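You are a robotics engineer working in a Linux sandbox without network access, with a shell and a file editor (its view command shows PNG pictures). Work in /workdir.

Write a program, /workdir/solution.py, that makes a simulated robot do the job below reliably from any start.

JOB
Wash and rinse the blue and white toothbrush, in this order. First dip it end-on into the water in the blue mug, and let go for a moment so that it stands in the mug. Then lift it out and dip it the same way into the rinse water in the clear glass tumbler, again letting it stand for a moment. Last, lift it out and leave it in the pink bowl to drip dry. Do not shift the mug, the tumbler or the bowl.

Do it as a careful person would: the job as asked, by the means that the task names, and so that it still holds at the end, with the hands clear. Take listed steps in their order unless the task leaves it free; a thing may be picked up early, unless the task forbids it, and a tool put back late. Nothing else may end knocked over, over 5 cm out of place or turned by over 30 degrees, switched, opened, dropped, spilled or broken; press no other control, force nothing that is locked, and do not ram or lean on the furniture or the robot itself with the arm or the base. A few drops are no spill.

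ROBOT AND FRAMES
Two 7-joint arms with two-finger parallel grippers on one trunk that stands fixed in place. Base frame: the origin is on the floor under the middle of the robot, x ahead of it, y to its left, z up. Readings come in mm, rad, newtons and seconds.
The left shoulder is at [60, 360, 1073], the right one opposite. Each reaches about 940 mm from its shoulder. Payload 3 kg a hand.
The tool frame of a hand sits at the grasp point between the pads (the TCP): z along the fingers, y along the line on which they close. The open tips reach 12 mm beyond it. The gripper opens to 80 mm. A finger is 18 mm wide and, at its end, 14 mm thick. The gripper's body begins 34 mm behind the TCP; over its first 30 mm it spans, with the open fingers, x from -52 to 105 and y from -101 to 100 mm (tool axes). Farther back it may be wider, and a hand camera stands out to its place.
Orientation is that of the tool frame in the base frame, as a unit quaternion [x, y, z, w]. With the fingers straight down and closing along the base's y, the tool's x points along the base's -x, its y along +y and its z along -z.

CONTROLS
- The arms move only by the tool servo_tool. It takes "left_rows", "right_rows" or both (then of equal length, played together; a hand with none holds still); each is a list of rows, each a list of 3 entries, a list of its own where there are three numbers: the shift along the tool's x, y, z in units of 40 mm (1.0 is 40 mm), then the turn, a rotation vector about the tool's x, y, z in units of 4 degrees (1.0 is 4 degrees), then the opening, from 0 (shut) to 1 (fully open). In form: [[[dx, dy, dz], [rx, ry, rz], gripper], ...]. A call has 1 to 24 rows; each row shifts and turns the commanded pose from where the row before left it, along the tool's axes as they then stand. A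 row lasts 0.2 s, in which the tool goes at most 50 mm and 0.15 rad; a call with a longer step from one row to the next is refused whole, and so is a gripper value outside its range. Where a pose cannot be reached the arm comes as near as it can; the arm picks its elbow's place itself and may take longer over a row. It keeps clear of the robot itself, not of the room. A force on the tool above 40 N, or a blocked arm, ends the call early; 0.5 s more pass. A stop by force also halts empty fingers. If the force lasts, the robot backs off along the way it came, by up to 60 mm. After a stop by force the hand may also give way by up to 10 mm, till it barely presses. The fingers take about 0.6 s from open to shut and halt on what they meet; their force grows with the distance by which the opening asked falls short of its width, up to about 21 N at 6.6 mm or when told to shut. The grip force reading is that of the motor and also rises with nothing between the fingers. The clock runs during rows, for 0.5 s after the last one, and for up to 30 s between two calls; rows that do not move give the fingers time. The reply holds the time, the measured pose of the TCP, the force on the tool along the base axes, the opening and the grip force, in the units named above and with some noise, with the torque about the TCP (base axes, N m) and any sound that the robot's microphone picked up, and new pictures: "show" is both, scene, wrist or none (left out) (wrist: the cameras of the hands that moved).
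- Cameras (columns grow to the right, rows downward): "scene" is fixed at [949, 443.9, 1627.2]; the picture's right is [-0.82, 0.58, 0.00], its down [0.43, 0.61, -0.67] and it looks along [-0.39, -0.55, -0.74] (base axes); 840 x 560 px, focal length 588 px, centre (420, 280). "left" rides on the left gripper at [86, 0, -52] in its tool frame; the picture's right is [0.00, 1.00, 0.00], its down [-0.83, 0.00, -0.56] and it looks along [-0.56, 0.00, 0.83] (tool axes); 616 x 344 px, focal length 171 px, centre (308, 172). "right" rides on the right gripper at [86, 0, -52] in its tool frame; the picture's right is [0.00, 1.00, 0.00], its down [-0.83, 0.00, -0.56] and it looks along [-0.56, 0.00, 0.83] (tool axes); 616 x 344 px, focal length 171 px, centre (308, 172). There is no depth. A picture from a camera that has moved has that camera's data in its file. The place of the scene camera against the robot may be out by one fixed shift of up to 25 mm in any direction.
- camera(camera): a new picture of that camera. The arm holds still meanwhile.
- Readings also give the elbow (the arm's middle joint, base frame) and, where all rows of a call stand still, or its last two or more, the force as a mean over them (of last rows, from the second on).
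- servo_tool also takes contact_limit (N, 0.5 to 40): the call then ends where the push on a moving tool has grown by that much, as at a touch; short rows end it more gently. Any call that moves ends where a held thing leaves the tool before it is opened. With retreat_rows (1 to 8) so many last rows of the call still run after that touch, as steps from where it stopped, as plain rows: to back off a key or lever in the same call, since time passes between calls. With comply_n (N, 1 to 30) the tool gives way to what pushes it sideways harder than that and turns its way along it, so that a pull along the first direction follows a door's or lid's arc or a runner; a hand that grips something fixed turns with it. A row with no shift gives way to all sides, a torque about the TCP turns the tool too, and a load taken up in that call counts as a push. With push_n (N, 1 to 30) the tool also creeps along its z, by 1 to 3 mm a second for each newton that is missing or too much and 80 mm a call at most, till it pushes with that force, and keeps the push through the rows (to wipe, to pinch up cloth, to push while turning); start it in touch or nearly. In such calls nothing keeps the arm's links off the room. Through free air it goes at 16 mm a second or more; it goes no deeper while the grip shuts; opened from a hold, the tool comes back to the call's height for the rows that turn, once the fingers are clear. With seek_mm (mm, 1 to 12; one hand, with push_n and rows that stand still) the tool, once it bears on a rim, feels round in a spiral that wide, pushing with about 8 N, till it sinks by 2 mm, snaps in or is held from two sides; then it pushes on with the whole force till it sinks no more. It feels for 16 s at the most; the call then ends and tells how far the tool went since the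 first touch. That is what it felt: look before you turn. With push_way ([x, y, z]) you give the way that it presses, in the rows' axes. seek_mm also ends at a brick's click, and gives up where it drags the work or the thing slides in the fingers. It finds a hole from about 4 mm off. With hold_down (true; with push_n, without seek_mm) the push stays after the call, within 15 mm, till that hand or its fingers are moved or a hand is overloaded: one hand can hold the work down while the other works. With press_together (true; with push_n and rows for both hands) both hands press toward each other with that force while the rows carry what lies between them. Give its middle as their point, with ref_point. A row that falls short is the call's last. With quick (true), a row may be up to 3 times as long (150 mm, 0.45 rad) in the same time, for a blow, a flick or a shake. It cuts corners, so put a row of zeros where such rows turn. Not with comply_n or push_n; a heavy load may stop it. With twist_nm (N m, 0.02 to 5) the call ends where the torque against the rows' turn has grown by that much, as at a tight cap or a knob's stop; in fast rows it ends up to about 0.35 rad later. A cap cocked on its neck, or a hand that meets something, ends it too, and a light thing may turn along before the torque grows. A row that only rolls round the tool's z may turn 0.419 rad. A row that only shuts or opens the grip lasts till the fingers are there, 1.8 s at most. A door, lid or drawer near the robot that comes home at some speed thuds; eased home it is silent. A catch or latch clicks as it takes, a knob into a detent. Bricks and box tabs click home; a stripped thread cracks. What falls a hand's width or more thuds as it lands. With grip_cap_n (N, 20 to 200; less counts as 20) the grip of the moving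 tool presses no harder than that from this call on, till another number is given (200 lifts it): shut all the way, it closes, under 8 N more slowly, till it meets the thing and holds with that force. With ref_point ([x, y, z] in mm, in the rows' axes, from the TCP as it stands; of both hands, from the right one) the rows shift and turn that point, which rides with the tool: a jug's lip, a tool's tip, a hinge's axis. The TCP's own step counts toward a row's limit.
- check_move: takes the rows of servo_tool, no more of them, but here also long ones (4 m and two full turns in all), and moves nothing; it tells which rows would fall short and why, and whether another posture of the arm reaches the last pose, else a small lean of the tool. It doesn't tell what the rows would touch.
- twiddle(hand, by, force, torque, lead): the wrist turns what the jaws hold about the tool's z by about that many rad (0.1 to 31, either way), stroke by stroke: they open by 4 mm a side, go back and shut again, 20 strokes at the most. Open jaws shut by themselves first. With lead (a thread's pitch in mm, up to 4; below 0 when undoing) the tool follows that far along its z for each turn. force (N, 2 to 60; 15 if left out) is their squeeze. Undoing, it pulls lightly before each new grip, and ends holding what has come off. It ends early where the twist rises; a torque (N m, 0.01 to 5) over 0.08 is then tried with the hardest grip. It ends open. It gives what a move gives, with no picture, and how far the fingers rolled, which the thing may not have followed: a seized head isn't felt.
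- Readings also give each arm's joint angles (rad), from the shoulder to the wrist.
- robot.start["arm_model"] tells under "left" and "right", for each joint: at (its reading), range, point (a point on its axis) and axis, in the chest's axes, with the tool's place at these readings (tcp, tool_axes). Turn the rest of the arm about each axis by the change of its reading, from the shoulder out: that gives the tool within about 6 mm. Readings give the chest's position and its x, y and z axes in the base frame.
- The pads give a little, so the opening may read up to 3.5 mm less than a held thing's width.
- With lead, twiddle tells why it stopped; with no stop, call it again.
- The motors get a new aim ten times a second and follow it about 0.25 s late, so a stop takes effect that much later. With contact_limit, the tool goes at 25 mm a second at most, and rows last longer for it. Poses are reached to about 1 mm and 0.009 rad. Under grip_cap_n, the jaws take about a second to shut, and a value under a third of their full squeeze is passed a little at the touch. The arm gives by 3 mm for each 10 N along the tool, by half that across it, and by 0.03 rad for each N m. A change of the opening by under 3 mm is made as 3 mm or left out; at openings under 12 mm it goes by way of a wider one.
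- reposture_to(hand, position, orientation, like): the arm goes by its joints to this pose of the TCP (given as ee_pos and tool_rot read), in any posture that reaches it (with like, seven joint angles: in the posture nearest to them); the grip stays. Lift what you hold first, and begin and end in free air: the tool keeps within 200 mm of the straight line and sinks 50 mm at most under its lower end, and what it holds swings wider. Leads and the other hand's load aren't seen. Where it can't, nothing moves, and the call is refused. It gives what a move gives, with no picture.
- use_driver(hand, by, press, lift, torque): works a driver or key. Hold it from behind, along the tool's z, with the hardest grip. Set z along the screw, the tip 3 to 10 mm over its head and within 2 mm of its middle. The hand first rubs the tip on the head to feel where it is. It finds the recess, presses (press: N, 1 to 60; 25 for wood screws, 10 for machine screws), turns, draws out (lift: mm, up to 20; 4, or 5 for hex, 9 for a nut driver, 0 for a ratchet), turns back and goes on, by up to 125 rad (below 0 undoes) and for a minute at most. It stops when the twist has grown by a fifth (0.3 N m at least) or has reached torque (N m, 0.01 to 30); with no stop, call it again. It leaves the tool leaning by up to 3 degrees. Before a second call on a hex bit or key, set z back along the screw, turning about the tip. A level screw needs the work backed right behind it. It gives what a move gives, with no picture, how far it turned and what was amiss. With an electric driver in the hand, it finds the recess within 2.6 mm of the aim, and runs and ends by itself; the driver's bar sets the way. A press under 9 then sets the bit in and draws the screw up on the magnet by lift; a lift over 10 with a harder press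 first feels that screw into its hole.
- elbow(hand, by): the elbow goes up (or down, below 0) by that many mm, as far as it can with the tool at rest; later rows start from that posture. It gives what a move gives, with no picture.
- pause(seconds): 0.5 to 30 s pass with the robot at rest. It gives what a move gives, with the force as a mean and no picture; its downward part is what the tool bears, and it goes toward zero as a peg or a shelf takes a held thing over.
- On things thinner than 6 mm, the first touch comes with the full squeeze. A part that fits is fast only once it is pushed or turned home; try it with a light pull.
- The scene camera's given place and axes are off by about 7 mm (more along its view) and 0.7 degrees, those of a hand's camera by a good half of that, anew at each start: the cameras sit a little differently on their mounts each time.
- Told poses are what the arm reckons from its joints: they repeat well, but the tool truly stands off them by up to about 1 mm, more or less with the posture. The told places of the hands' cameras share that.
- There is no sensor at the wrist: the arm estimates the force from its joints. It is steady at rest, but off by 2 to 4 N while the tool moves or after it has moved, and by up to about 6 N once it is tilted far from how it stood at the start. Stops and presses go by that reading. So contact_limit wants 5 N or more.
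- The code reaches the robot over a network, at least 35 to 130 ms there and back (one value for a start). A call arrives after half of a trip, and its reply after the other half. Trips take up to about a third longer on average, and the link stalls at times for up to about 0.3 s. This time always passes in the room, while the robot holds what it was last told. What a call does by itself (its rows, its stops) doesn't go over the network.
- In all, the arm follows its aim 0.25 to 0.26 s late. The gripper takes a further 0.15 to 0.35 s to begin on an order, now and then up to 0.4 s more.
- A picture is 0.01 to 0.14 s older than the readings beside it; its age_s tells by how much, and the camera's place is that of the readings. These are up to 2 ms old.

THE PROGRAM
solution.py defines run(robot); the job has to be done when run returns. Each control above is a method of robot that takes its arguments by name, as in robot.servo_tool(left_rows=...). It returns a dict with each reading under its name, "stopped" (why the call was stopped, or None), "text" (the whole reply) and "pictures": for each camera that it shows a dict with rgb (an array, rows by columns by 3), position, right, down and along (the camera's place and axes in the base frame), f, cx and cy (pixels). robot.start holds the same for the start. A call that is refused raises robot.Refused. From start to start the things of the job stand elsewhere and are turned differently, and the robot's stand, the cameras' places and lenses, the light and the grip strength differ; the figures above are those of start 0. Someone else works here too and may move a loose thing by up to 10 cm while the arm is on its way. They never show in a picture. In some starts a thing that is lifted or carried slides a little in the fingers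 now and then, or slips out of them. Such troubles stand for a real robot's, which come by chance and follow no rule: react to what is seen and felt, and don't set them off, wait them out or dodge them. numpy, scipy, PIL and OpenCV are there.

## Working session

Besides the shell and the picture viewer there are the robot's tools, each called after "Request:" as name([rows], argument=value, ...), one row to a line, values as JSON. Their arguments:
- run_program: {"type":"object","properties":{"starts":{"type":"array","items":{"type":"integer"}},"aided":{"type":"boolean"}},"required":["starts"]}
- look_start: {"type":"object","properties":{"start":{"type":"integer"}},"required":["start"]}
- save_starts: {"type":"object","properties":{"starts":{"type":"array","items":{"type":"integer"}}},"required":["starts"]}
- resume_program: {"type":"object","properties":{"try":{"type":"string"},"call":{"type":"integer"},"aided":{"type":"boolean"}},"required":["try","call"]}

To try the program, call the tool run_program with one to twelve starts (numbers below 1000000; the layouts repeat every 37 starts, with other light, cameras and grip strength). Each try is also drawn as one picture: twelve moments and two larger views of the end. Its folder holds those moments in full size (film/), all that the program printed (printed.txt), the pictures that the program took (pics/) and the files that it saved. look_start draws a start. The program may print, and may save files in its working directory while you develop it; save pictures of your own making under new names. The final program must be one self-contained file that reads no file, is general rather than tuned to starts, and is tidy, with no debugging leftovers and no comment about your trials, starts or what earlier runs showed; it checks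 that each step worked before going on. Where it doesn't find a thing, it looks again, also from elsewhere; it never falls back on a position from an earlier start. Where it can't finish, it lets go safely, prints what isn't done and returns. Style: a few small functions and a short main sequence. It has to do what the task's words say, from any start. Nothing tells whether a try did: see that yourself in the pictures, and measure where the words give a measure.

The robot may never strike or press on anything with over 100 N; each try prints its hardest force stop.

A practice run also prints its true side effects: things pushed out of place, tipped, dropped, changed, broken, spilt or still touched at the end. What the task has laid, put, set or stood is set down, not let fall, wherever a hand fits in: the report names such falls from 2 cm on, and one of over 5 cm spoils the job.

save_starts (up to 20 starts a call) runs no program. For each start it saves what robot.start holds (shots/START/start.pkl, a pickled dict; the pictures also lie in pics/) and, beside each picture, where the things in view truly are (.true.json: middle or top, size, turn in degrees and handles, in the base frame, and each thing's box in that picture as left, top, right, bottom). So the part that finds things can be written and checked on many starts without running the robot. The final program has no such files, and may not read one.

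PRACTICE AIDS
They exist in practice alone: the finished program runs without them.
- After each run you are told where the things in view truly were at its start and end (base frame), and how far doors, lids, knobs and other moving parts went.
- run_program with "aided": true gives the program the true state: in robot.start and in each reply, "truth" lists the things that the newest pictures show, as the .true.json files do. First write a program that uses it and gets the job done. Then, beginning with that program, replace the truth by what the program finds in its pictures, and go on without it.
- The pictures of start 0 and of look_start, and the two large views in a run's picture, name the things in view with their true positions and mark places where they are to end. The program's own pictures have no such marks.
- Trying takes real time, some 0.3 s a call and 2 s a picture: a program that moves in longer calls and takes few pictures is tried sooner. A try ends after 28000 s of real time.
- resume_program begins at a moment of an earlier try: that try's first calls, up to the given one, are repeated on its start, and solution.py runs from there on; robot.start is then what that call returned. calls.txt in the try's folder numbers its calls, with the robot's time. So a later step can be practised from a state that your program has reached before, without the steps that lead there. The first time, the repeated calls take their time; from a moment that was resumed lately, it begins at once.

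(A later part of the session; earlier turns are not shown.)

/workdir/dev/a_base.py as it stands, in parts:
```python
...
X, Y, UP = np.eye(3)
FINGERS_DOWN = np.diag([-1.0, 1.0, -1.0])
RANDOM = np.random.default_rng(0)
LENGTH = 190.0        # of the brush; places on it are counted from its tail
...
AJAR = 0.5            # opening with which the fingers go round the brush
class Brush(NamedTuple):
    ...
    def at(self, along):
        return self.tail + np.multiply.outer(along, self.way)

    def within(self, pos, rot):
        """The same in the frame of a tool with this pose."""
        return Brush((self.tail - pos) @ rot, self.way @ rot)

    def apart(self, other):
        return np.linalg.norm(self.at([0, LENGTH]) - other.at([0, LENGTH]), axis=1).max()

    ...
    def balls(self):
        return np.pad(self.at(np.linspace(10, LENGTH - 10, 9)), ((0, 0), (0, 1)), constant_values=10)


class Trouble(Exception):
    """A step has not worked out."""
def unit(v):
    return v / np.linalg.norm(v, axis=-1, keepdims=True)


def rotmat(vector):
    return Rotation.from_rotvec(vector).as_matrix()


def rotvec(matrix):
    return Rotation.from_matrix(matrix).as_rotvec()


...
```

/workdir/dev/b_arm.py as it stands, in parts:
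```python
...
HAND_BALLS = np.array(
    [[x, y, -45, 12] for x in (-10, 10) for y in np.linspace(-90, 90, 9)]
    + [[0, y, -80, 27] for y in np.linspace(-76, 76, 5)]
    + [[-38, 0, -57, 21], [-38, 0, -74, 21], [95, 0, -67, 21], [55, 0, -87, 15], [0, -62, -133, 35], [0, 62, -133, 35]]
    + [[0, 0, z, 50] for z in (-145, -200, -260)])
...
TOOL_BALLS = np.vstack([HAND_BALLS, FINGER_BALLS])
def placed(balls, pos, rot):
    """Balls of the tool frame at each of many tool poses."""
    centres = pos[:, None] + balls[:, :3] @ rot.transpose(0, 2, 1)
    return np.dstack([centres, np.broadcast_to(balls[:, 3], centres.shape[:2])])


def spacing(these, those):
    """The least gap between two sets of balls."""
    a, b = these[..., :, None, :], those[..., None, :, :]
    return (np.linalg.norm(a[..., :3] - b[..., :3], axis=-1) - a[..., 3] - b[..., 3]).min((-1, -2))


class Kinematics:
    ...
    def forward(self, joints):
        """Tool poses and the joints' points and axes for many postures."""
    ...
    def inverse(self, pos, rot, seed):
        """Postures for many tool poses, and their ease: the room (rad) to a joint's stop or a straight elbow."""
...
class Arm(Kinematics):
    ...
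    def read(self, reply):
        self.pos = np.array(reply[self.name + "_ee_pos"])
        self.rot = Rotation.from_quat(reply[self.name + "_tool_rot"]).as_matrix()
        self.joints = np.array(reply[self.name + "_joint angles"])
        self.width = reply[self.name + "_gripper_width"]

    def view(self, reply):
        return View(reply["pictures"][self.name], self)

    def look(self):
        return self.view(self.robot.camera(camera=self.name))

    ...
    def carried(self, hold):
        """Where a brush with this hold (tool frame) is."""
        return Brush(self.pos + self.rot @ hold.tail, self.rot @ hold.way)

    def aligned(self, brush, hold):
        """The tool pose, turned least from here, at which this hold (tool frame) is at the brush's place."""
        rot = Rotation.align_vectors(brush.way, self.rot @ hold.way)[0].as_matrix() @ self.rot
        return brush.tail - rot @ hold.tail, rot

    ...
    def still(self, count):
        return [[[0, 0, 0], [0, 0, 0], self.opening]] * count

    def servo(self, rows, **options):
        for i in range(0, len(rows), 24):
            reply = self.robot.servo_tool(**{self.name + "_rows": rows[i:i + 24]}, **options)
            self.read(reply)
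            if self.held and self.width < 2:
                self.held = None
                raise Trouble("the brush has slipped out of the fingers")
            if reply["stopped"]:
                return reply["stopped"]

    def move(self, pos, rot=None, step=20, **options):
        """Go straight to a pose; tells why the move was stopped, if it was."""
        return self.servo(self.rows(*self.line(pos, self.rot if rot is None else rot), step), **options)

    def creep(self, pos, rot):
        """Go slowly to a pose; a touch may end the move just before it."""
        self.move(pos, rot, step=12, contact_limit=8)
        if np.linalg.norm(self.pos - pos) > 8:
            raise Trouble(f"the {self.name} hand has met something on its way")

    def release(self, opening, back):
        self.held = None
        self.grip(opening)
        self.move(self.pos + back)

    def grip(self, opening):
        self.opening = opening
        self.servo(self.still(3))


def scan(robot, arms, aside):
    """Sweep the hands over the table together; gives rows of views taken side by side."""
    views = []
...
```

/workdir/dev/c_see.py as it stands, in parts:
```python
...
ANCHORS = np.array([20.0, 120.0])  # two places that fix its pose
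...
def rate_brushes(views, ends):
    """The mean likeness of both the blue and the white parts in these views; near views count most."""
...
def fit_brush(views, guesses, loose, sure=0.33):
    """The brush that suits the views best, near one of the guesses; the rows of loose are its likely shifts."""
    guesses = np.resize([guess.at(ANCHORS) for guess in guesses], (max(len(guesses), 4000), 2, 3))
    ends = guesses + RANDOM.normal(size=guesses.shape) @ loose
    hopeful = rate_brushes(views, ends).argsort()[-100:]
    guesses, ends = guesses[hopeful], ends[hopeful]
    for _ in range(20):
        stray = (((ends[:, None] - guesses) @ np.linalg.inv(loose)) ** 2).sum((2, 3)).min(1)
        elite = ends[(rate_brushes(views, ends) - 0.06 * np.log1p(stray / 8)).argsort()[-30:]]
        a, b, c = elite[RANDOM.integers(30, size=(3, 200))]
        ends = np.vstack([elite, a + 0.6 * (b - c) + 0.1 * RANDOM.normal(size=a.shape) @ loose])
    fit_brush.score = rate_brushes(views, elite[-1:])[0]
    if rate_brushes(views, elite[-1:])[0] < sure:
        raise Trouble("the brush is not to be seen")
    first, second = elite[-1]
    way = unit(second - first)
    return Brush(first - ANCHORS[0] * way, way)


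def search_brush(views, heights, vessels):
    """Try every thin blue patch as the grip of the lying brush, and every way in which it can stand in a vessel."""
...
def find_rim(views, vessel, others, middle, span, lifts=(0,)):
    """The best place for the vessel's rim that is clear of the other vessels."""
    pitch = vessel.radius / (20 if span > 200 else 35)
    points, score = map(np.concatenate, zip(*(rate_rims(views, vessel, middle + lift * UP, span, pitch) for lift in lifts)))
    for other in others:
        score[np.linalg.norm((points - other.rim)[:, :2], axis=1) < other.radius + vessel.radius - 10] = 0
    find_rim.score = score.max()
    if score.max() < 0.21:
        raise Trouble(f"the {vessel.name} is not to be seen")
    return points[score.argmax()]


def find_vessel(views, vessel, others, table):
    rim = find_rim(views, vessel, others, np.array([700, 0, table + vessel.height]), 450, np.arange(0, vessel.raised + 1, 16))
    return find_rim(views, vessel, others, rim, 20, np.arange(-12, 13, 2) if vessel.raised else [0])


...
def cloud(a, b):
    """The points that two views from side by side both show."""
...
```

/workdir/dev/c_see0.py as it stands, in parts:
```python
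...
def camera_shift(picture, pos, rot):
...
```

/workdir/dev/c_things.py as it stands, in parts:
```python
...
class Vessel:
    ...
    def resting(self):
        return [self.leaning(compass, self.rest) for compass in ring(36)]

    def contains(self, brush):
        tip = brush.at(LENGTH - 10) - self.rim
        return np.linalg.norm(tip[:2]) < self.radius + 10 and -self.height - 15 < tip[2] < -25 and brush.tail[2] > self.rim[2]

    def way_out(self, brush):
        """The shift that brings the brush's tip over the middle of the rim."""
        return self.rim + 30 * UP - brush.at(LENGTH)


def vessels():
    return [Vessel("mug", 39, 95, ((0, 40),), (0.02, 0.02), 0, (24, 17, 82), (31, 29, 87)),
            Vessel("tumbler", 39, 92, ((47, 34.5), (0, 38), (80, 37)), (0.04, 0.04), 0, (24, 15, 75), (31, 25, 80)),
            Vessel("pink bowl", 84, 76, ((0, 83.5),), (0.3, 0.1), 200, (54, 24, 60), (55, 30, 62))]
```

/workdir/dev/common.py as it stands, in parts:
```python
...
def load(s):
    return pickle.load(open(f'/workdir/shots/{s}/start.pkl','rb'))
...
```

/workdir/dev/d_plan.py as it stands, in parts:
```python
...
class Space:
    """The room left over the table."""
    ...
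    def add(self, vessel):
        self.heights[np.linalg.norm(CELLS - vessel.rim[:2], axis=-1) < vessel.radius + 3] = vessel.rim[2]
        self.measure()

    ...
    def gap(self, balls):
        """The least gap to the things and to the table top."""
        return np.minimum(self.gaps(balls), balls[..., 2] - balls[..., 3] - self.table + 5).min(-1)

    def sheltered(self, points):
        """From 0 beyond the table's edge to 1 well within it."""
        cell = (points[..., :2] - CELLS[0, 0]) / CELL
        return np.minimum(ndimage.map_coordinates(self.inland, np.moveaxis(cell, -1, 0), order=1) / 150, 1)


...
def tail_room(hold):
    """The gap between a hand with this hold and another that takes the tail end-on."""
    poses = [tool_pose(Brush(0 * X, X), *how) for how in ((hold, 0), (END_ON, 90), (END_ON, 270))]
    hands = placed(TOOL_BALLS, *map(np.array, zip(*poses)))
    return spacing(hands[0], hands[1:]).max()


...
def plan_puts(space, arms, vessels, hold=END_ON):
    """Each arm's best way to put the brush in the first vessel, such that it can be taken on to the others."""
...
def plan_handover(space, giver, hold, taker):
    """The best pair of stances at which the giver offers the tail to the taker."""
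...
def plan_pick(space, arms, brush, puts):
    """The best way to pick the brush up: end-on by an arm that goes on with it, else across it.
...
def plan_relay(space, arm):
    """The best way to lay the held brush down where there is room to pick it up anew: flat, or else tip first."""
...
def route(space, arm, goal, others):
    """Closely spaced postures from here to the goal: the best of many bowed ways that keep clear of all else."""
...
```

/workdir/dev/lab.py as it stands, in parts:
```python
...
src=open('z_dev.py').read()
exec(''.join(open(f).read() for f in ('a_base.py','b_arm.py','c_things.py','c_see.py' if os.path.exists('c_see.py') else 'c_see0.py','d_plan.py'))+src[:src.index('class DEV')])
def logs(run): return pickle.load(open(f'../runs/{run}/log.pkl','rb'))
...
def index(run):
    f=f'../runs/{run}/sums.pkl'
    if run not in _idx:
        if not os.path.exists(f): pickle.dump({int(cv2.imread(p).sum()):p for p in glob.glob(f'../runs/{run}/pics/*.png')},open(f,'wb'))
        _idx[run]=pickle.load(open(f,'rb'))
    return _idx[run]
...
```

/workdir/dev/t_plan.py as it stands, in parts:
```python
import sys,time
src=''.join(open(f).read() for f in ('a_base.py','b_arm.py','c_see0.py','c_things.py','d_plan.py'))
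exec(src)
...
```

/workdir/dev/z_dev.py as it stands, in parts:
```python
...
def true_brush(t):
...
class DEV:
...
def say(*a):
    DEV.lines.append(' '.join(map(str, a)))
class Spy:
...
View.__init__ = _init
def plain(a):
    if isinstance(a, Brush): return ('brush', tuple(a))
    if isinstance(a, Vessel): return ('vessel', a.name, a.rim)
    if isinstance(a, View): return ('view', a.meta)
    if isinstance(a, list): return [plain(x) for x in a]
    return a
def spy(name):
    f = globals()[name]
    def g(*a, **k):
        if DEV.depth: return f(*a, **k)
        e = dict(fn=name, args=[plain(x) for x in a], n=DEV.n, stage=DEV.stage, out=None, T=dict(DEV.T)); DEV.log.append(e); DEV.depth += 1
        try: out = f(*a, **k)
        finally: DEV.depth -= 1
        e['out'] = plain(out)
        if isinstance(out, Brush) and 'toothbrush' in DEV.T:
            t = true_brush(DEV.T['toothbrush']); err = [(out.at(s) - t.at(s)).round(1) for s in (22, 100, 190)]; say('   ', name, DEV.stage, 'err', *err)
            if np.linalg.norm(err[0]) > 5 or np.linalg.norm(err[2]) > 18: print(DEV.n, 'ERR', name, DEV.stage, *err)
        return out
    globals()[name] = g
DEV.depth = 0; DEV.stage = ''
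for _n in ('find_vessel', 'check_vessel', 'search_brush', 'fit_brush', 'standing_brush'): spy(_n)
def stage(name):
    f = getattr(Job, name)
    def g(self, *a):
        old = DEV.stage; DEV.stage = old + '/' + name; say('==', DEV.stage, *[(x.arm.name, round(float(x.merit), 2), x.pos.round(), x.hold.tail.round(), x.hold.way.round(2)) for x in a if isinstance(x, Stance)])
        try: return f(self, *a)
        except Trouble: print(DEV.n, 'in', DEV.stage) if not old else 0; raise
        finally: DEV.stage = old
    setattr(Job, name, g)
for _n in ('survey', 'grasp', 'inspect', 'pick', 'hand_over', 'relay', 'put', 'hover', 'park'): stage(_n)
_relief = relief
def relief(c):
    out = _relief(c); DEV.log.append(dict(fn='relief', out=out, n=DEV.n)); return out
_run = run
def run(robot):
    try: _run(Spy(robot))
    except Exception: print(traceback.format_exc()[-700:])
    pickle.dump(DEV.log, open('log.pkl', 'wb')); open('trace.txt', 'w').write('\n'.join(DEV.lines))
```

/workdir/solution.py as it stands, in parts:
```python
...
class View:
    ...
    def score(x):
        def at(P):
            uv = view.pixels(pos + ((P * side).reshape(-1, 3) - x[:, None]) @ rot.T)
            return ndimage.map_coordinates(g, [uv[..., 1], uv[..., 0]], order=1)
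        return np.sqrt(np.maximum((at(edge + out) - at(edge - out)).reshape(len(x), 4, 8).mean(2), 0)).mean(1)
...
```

```bash
cd /workdir/dev; python - <<'EOF'
import re
def sub(f,a,b):
    s=open(f).read(); assert s.count(a)==1,(f,a,s.count(a)); open(f,'w').write(s.replace(a,b))
sub('c_see.py','''    """The brush that suits the views best, near one of the guesses; the rows of loose are its likely shifts."""''',
 '''    """The brush that suits the views best, near a guess (the first for choice); the rows of loose are its likely shifts."""''')
sub('c_see.py','hopeful = rate_brushes(views, ends).argsort()[-100:]','hopeful = np.r_[0, rate_brushes(views, ends).argsort()[-100:]]')
sub('c_see.py','stray = (((ends[:, None] - guesses) @ np.linalg.inv(loose)) ** 2).sum((2, 3)).min(1)','stray = ((((ends[:, None] - guesses) @ np.linalg.inv(loose)) ** 2).sum((2, 3)) + 10 * (hopeful > 0)).min(1)')
sub('c_see.py','    fit_brush.score = rate_brushes(views, elite[-1:])[0]\n','')
sub('c_see.py','    find_rim.score = score.max()\n','')
sub('b_arm.py','''        self.width = reply[self.name + "_gripper_width"]
''','''        self.width = reply[self.name + "_gripper_width"]
        if self.width < 2:
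            self.held = None
''')
sub('b_arm.py','''        for i in range(0, len(rows), 24):
            reply = self.robot.servo_tool(**{self.name + "_rows": rows[i:i + 24]}, **options)
            self.read(reply)
            if self.held and self.width < 2:
                self.held = None
                raise''','''        laden = bool(self.held)
        for i in range(0, len(rows), 24):
            reply = self.robot.servo_tool(**{self.name + "_rows": rows[i:i + 24]}, **options)
            self.read(reply)
            if laden and not self.held:
                raise''')
sub('b_arm.py','''    def aligned(self, brush, hold):''','''    def slipped(self):
        """Where the held brush should be, and all the places to which it may have slid or swung in the fingers."""
        along = -self.held.tail @ self.held.way
        ways = rotmat(np.radians(np.arange(-56, 57, 7))[:, None] * Y) @ self.held.way
        holds = [Brush(self.held.at(along) - place * way, way) for way in ways for place in np.arange(0, along + 50, 6)]
        return [self.carried(hold) for hold in [self.held] + holds]

    def aligned(self, brush, hold):''')
sub('b_arm.py','''    def release(self, opening, back):
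        self.held = None
        self.grip(opening)
        self.move(self.pos + back)

    def grip(self, opening):
        self.opening = opening
        self.servo(self.still(3))
''','''    def grip(self, opening):
        self.opening, self.held = opening, None
        self.servo(self.still(3))

    def back_off(self, stance):
        self.move(stance.pos + stance.back)
''')
sub('d_plan.py','''    def sheltered(self, points):''','''    def settled(self, brush):
        """A brush that is seen just over the table lies flat on it."""
        over = brush.at([0, LENGTH])[:, 2] - self.table - 4
        return Brush(brush.tail - over[0] * UP, unit(brush.way * [1, 1, 0])) if abs(over).max() < 9 else brush

    def sheltered(self, points):''')
EOF
cat > f_job.py <<'EOF'


# ---------------------------------------------------------------- the job

class Job:
    def __init__(self, robot):
        self.robot = robot
        self.arms = [Arm(robot, "left"), Arm(robot, "right")]
        self.vessels = vessels()
        self.space = None
        self.brush = None    # where it was last seen
        self.left_in = None  # the vessel in which it has been let go

    def other(self, arm):
        return self.arms[arm is self.arms[0]]

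    def holder(self):
        return next((arm for arm in self.arms if arm.held), None)

    def travel(self, arm, joints, end):
        other = self.other(arm)
        others = other.balls(other.joints[None])[0]
        if self.brush and not self.holder():
            others = np.vstack([others, self.brush.balls])
        pos, rot = arm.forward(route(self.space, arm, joints, others))[:2]
        part = np.linspace(0, 1, len(pos))[:, None]
        arm.opening = 0 if arm.held else AJAR
        stop = arm.servo(arm.rows(pos + (1 - part) * (arm.pos - pos[0]) + part * (end - pos[-1]), rot, 36))
        if stop or np.linalg.norm(arm.pos - end) > 15:
            raise Trouble(f"the {arm.name} arm has not arrived ({stop})")

    def hover(self, stance):
        if stance.merit <= 0:
            raise Trouble("the place is out of reach or too cramped")
        self.travel(stance.arm, stance.joints, stance.pos + stance.back)

    def park(self, arm):
        place = np.array([400, 400 * arm.side, 1260])
        if np.linalg.norm(arm.pos - place) > 20:
            self.travel(arm, arm.inverse(place[None], FINGERS_DOWN[None], np.r_[arm.REST[:6], 0])[0][0], place)

    def allows(self, stance, pos, rot):
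        """Is this pose near enough to the planned one, and clear of the things and of the other hand?"""
        other = self.other(stance.arm)
        hand, other_hand = placed(TOOL_BALLS, np.array([pos, other.pos]), np.array([rot, other.rot]))
        return (np.linalg.norm(pos - stance.pos) < 25 and np.linalg.norm(rotvec(rot.T @ stance.rot)) < 0.25
                and min(self.space.gap(hand[:len(HAND_BALLS)]), spacing(hand, other_hand)) > 2)

    def survey(self):
        """Look the table over with empty hands, each time from other places."""
        if self.space:
            self.withdraw()
        self.brush = None
        rows = scan(self.robot, self.arms, RANDOM.uniform([-30, -30, 0], 30) * bool(self.space))
        views = [view for row in rows for view in row]
        self.space = Space(*relief([cloud(*pair) for row in rows for pair in zip(row, row[1:])]))
        for i, vessel in enumerate(self.vessels):
            vessel.rim = find_vessel(views, vessel, self.vessels[:i], self.space.table)
            self.space.add(vessel)
        self.brush = self.space.settled(search_brush(views, self.space.heights, self.vessels))

    def glance(self):
        """Look for a lost brush from where the hands are."""
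        reply = self.robot.pause(seconds=1.5)
        for arm in self.arms:
            arm.read(reply)
        if not self.holder():
            self.brush = self.space.settled(search_brush([arm.look() for arm in self.arms], self.space.heights, self.vessels))

    def grasp(self, stance, guesses, loose):
        """Close in on the brush by sight and take it; tells whether it did, or found that it has to plan anew."""
        arm, views = stance.arm, []
        self.hover(stance)
        try:
            for left in (0.6, 0.3, 0, 0):
                views.append(arm.look())
                seen = fit_brush(views[-1:], guesses, loose)
                if views[1:] and seen.apart(self.brush) < 30:
                    seen = fit_brush(views, [seen], loose)
                self.brush = self.space.settled(seen)
                guesses = [self.brush]
                pos, rot = arm.aligned(self.brush, stance.brush.within(stance.pos, stance.rot))
                if not self.allows(stance, pos, rot):
                    return False
                arm.creep(pos + left * stance.back, rot)
            arm.grip(0)
            if not 4 < arm.width < 20:
                raise Trouble("the fingers have missed the brush")
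            arm.held = stance.hold
            return True
        finally:
            if not arm.held:
                arm.grip(AJAR)
                arm.back_off(stance)

    def pick(self, vessels):
        stance = plan_pick(self.space, self.arms, self.brush, plan_puts(self.space, self.arms, vessels))
        arm, inside = stance.arm, [vessel for vessel in self.vessels if vessel.contains(self.brush)]
        self.park(self.other(arm))
        if self.grasp(stance, [self.brush], np.diag([6, 6, 4 if inside else 1.5])):
            self.left_in = None
            arm.move(arm.pos + (inside[0].way_out(self.brush) if inside else 140 * UP), step=14)

    def hand_over(self, giver):
        offer, take = plan_handover(self.space, giver, giver.held, self.other(giver))
        self.park(take.arm)
        self.hover(offer)
        giver.move(offer.pos, offer.rot)
        if self.grasp(take, giver.slipped(), 3 * np.eye(3)):
            giver.grip(AJAR)
            giver.back_off(offer)
            self.park(giver)
        else:
            giver.held = self.brush.within(giver.pos, giver.rot)

    def lay_down(self, arm):
        stance = plan_relay(self.space, arm)
        self.park(self.other(arm))
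        self.hover(stance)
        arm.creep(stance.pos, stance.rot)
        self.brush = arm.carried(arm.held)
        arm.grip(AJAR)
        arm.back_off(stance)

    def stays(self, vessel, view):
        """Is the vessel where it was? If not, note its new place."""
        rim = find_rim([view], vessel, [other for other in self.vessels if other is not vessel], vessel.rim, 130)
        if np.linalg.norm(rim - vessel.rim) < 8:
            return True
        vessel.rim = rim
        self.space.add(vessel)
        return False

    def put(self, stance, vessel):
        """Stand the brush in the vessel and draw the hand away, unless the plan no longer fits what the hand sees."""
        arm = stance.arm
        self.park(self.other(arm))
        self.hover(stance)
        view = arm.look()
        arm.held = fit_brush([view], arm.slipped(), (arm.rot * [2.5, 1, 2.5]).T).within(arm.pos, arm.rot)
        pos, rot = arm.aligned(stance.brush, arm.held)
        if not (self.stays(vessel, view) and self.allows(stance, pos, rot)):
            return
        arm.move(pos + stance.back, rot)
        try:
            arm.creep(pos, rot)
            if not self.stays(vessel, arm.look()):
                return
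            arm.grip(0.75)
            self.left_in, self.brush = vessel, stance.brush
            self.robot.pause(seconds=2)
            view = arm.look()
        finally:
            arm.move(pos + stance.back)
        self.brush = fit_brush([view, arm.look()], vessel.resting(), 5 * np.eye(3))

    def advance(self, vessels):
        """Take the next step towards the first of these vessels."""
        arm = self.holder()
        if not arm:
            self.pick(vessels)
        elif tail_room(arm.held) > 6:
            self.hand_over(arm)
        elif (stance := plan_puts(self.space, self.arms, vessels, arm.held)[arm]).merit:
            self.put(stance, vessels[0])
        else:
            self.lay_down(arm)

    def stand_in(self, vessels):
        """Get the brush to stand in the first of these vessels, looking anew after each mishap; tells whether it does."""
        mishaps = 0
        for _ in range(20):
            try:
                if self.brush and mishaps % 2:
                    self.glance()
                elif mishaps or not self.brush:
                    self.survey()
                if self.left_in is vessels[0] and vessels[0].contains(self.brush):
                    return True
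                self.advance(vessels)
                mishaps = 0
            except (Trouble, self.robot.Refused) as trouble:
                print(f"On the way to the {vessels[0].name}: {trouble}.")
                mishaps += 1
                if mishaps > 5:
                    break
        return False

    def withdraw(self):
        """Lay down what is still held and take the hands away."""
        if self.holder():
            self.lay_down(self.holder())
        for arm in sorted(self.arms, key=lambda arm: -arm.pos[2]):
            self.park(arm)


def run(robot):
    job = Job(robot)
    to_do = list(job.vessels)
    while to_do and job.stand_in(to_do):
        to_do.pop(0)
    try:
        job.withdraw()
    except (Trouble, robot.Refused) as trouble:
        print(f"Not done: taking the hands away, as {trouble}.")
    for vessel in to_do:
        print(f"Not done: putting the brush in the {vessel.name}.")
EOF
python - <<'EOF'
s=open('/workdir/dev/z_dev.py').read()
head=s[:s.index('def plain(a)')]
tail='''def plain(a):
    if isinstance(a, Brush): return ('brush', tuple(a))
    if isinstance(a, Vessel): return ('vessel', a.name, a.rim)
    if isinstance(a, View): return ('view', a.meta)
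    if isinstance(a, list): return [plain(x) for x in a]
    return a
def true_rim(T, name):
    t = T[name]; rim = np.array([*t['centre'][:2], t['foot_top_z'][1]])
    if name == 'mug': rim[:2] -= 18.5 * np.array([np.cos(np.radians(t['yaw'])), np.sin(np.radians(t['yaw']))])
    return rim
def spy(name):
    f = globals()[name]
    def g(*a, **k):
        if DEV.depth: return f(*a, **k)
        e = dict(fn=name, args=[plain(x) for x in a], n=DEV.n, stage=DEV.stage, out=None, T=dict(DEV.T)); DEV.log.append(e); DEV.depth += 1
        try: out = f(*a, **k)
        finally: DEV.depth -= 1
        e['out'] = plain(out)
        if isinstance(out, Brush):
            err = []; sc = round(float(rate_brushes(a[0], out.at(ANCHORS)[None])[0]), 2)
            if 'toothbrush' in DEV.T:
                t = true_brush(DEV.T['toothbrush']); err = [(out.at(s) - t.at(s)).round() for s in (22, 100, 190)]
                if np.linalg.norm(err[0]) > 12 or np.linalg.norm(err[2]) > 25: print(DEV.n, 'ERR', DEV.stage, len(a[0]), sc, err[0], err[2])
            say('   ', name, DEV.stage, len(a[0]), 'score', sc, out.tail.round(), out.way.round(2), 'err', *err)
        else:
            err = (out - true_rim(DEV.T, a[1].name)).round(1) if a[1].name in DEV.T else 0 * X
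            say('   ', name, a[1].name, out.round(), 'err', err)
            if np.linalg.norm(err) > 7: print(DEV.n, 'ERR', name, a[1].name, err)
        return out
    globals()[name] = g
DEV.depth = 0; DEV.stage = ''
for _n in ('find_vessel', 'find_rim', 'search_brush', 'fit_brush'): spy(_n)
def stage(name):
    f = getattr(Job, name)
    def g(self, *a):
        old = DEV.stage; DEV.stage = old + '/' + name
        if name != 'park': say('==', DEV.stage, *[(x.arm.name, round(float(x.merit), 2), x.pos.round(), x.hold.tail.round(), x.hold.way.round(2)) for x in a if isinstance(x, Stance) and name == 'hover'])
        if not old: DEV.seq.append(name[:4])
        try: return f(self, *a)
        except Trouble as t:
            say('!!', DEV.stage, t)
            if not old: DEV.seq[-1] += '!%d' % DEV.n
            raise
        finally: DEV.stage = old
    setattr(Job, name, g)
DEV.seq = []
for _n in ('survey', 'glance', 'grasp', 'pick', 'hand_over', 'lay_down', 'put', 'hover', 'park', 'withdraw'): stage(_n)
_relief = relief
def relief(c):
    out = _relief(c); DEV.log.append(dict(fn='relief', out=out, n=DEV.n)); return out
_run = run
def run(robot):
    try: _run(Spy(robot))
    except Exception: print(traceback.format_exc()[-700:])
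    print(*DEV.seq)
    pickle.dump(DEV.log, open('log.pkl', 'wb')); open('trace.txt', 'w').write('\\n'.join(DEV.lines))
'''
open('/workdir/dev/z_dev.py','w').write(head+tail)
EOF
cat > build.sh <<'EOF'
#!/bin/bash
cd /workdir/dev; cat a_base.py b_arm.py c_things.py c_see.py d_plan.py f_job.py $1 > ../solution.py; python -m py_compile ../solution.py && wc -l ../solution.py
EOF
chmod +x build.sh; ./build.sh z_dev.py; python --version; grep -n "pause\|camera" ../runs/007_start112/trace.txt | head -5; cat common.py; cat t_plan.py
```

```text
966 ../solution.py
Python 3.13.15
22:15 camera None None ([762.0, -162.0, 754.0], 119.0, 0, [750.0, 767.0])
25:17 camera None None ([762.0, -162.0, 754.0], 119.0, 0, [750.0, 767.0])
28:19 camera None None ([761.0, -74.0, 754.0], 120.0, 11, [749.0, 768.0])
55:38 camera None None ([761.0, -74.0, 754.0], 120.0, 11, [749.0, 768.0])
58:40 camera None None ([761.0, -74.0, 754.0], 120.0, 11, [749.0, 768.0])
import pickle, json, numpy as np, cv2
def load(s):
    return pickle.load(open(f'/workdir/shots/{s}/start.pkl','rb'))
def truth(s):
    T={}
    for c in ('left','right','scene'):
        for t in json.load(open(f'/workdir/shots/{s}/pics/000_{c}.true.json'))['things']:
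            T[t['name']]=t
    return T
def pic(path):
    d=json.load(open(path[:-4]+'.json'))
    d={k:(np.array(v) if isinstance(v,list) else v) for k,v in d.items()}
    d['rgb']=cv2.imread(path)[...,::-1].copy(); return d
def sheet(paths,out,cols=3,k=1.0):
    ims=[]
    for p in paths:
        im=(cv2.imread(p) if isinstance(p,str) else np.ascontiguousarray(p[...,::-1]))
        if k!=1: im=cv2.resize(im,None,fx=k,fy=k,interpolation=cv2.INTER_CUBIC if k>1 else cv2.INTER_AREA)
        if isinstance(p,str): cv2.putText(im,p.split('/')[-1][:-4],(5,18),0,0.6,(0,255,255),2)
        ims.append(im)
    H=max(i.shape[0] for i in ims); W=max(i.shape[1] for i in ims)
    ims=[np.pad(i,((0,H-i.shape[0]),(0,W-i.shape[1]),(0,0))) for i in ims]
    while len(ims)%cols: ims.append(np.zeros_like(ims[0]))
    cv2.imwrite(out,np.vstack([np.hstack(ims[i:i+cols]) for i in range(0,len(ims),cols)]),[cv2.IMWRITE_JPEG_QUALITY,92])
import glob
def survey_pics(s,run='005'):
    out={}
    for h in('left','right'):
        out[h]=[pic(f) for f in sorted(glob.glob(f'/workdir/runs/{run}_start{s}/pics/*_{h}.png'))[1:10]]
    return out
def world(s):
    """true boxes: name -> (x,y,yaw,size,foot,top)"""
    T=truth(s%37); b=T['pink bowl']['centre']; out={}
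    A={'book1':(850,-262,114,270,200,861),'book2':(850,-266,111,270,200,824),'book3':(850,-270,108,270,200,787),'tin':(995,75,105,100,90,865),'spray':(870,315,-70,111,58,1020),
       'bag':(1050,-45,112,140,104,895),'wipes':(1015,315,110,80,80,896),'scale':(1143,236,112,112,125,888),'meter':(1150,145,110,50,80,825)}
    for n,(x,y,yaw,a,c,top) in A.items():
        if b[0]>900: x,y,yaw=700-y,x-700,yaw+90
        else: y+=b[1]+230
        out[n]=(x,y,yaw,a,c,top)
    m=T['mug']; y=np.radians(m['yaw']); u=np.array([np.cos(y),np.sin(y)]); c=np.array(m['centre'][:2])-18.5*u
    out['mug']=(*c,None,79,79,845); out['handle']=(*(c+58*u),m['yaw'],38,14,835)
    out['tumbler']=(*T['tumbler']['centre'][:2],None,80,80,842); out['bowl']=(*b[:2],None,170,170,937)
    t=T['toothbrush']; out['brush']=(*t['centre'][:2],t['yaw'],190,15,760)
    return out
import sys,time
src=''.join(open(f).read() for f in ('a_base.py','b_arm.py','c_see0.py','c_things.py','d_plan.py'))
exec(src)
import common
def true_heights(W):
    H=np.zeros(CELLS.shape[:2]); GX,GY=CELLS[...,0],CELLS[...,1]
    H[np.hypot(GX-1000,GY-20)<500]=745
    for n,(x,y,yaw,a,c,top) in W.items():
        if n=='brush': continue
        if yaw is None: m=np.hypot(GX-x,GY-y)<a/2+4
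        else:
            t=np.radians(yaw); m=(abs((GX-x)*np.cos(t)+(GY-y)*np.sin(t))<a/2+7)&(abs(-(GX-x)*np.sin(t)+(GY-y)*np.cos(t))<c/2+7)
        H[m]=np.maximum(H[m],top)
    return H
class R: pass
def setup(s):
    r=R(); r.start=common.load(s); arms=[Arm(r,n) for n in('left','right')]
    W=common.world(s); V=vessels()
    for v,n in zip(V,('mug','tumbler','bowl')): v.rim=np.array([*W[n][:2],W[n][5]])
    sp=Space(750,true_heights(W),V); x,y,yaw=W['brush'][:3]; way=np.array([np.cos(np.radians(yaw)),np.sin(np.radians(yaw)),0])
    return arms,V,sp,Brush(np.array([x,y,754])-95*way,way)
if __name__=='__main__':
  for s in map(int,sys.argv[1:]):
    arms,V,sp,b=setup(s); t=time.time()
    puts=plan_puts(sp,arms,V); t1=time.time(); p=plan_pick(sp,arms,b,puts); t2=time.time()
    tk=arms[p.arm is arms[0]]
    print(s,p.arm.name,round(p.merit*2/max(puts[tk].merit,1e-9),2),'s',round(-p.hold.tail@p.hold.way),'th',round(np.degrees(np.arctan2(p.hold.way[2],p.hold.way[0]))),'skew',round(np.degrees(np.arccos(min(1,p.brush.way@b.way)))),'room',round(tail_room(p.hold)),end=' | moved: ')
    if tail_room(p.hold)<=15:
        p.arm.held=p.hold; r=plan_relay(sp,p.arm); print('relay',r.merit,r.brush,plan_pick(sp,arms,r.brush,puts).merit)
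    rng=np.random.default_rng(s); out=[]
    for _ in range(40):
        d=rng.normal(size=3)*[1,1,0]; d=unit(d)*rng.uniform(40,100); b2=Brush(b.tail+d,b.way)
        if sp.gaps(b2.balls).min()>8 and sp.sheltered(b2.balls).min()>0.05 and len(out)<10: out.append(round(plan_pick(sp,arms,b2,puts).merit*2/.8,2))
    print(*sorted(out)[:4],flush=True)
```

```bash
cd /workdir/dev; python - <<'EOF'
def sub(f,a,b):
    s=open(f).read(); assert s.count(a)==1,(f,a,s.count(a)); open(f,'w').write(s.replace(a,b))
sub('f_job.py','''        if self.space:
            self.withdraw()
        self.brush = None''','''        self.withdraw()
        self.brush = None''')
sub('f_job.py','''        for arm in sorted(self.arms, key=lambda arm: -arm.pos[2]):
''','''        for arm in sorted(self.arms, key=lambda arm: -arm.pos[2]) if self.space else ():
''')
EOF
./build.sh z_dev.py
cat > t_shift.py <<'EOF'
from lab import *
import importlib
old={}
exec(''.join(open(f).read() for f in ('a_base.py','b_arm.py','c_see0.py')),old)
class R: pass
for s in range(0,37,3):
    r=R(); r.start=common.load(s); o=[]
    for n in('left','right'):
        t=time.time(); a=Arm(r,n); b=old['Arm'].__new__(old['Arm']); 
        try: sh=old['camera_shift'](r.start['pictures'][n],a.pos,a.rot)
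        except Exception as e: sh=old['camera_shift'](old['View'](r.start['pictures'][n]),a.pos,a.rot)
        o+=[a.camera_shift.round(1),(a.camera_shift-sh).round(1)]
    print(s,*o)
EOF
OMP_NUM_THREADS=1 python t_shift.py 2>&1 | tail -15
```

```text
965 ../solution.py
0 [ 0.5  0.  -0.6] [0.  0.  0.1] [-2.2 -2.1  5.5] [0. 0. 0.]
3 [-3.5 -0.4 -1.1] [-0.1  0.   0.1] [ 2.1 -3.2 -0.5] [0.  0.  0.1]
6 [ 3.   0.2 -3.4] [-0.1  0.   0. ] [-1.9 -3.2  4.7] [0. 0. 0.]
9 [ 1.2  0.2 -2.8] [0. 0. 0.] [ 2.3 -1.7  1.2] [0.  0.  0.1]
12 [ 4.2  1.8 -5.2] [0. 0. 0.] [ 1.9 -1.5 -1.6] [-0.1  0.   0.1]
15 [-5.  -1.1  9.6] [-0.1 -0.1  0.1] [ 3.3 -2.  -0.1] [-0.1  0.   0.1]
18 [ 3.7  1.5 -4. ] [0. 0. 0.] [  2.2   1.9 -11.5] [0. 0. 0.]
21 [-3.8  1.  -3.9] [0. 0. 0.] [-1.  -4.2  4.1] [0. 0. 0.]
24 [ 3.2  0.3 -2.9] [-0.1  0.   0. ] [ 0.8 -1.7 -2. ] [0.  0.  0.1]
27 [-1.7 -0.1  4. ] [0. 0. 0.] [-2.  -0.2 -1.8] [0. 0. 0.]
30 [1.1 2.9 1.9] [-0.1  0.   0. ] [ 2.7 -3.  -1.4] [-0.1  0.   0. ]
33 [ 3.2  0.9 -0.2] [-0.1 -0.1  0. ] [ 0.2  1.7 -0.7] [0.  0.1 0.1]
36 [ 6.3 -1.9 -3.2] [-0.1  0.   0. ] [-6.8  0.7  5.4] [0. 0. 0.]
```

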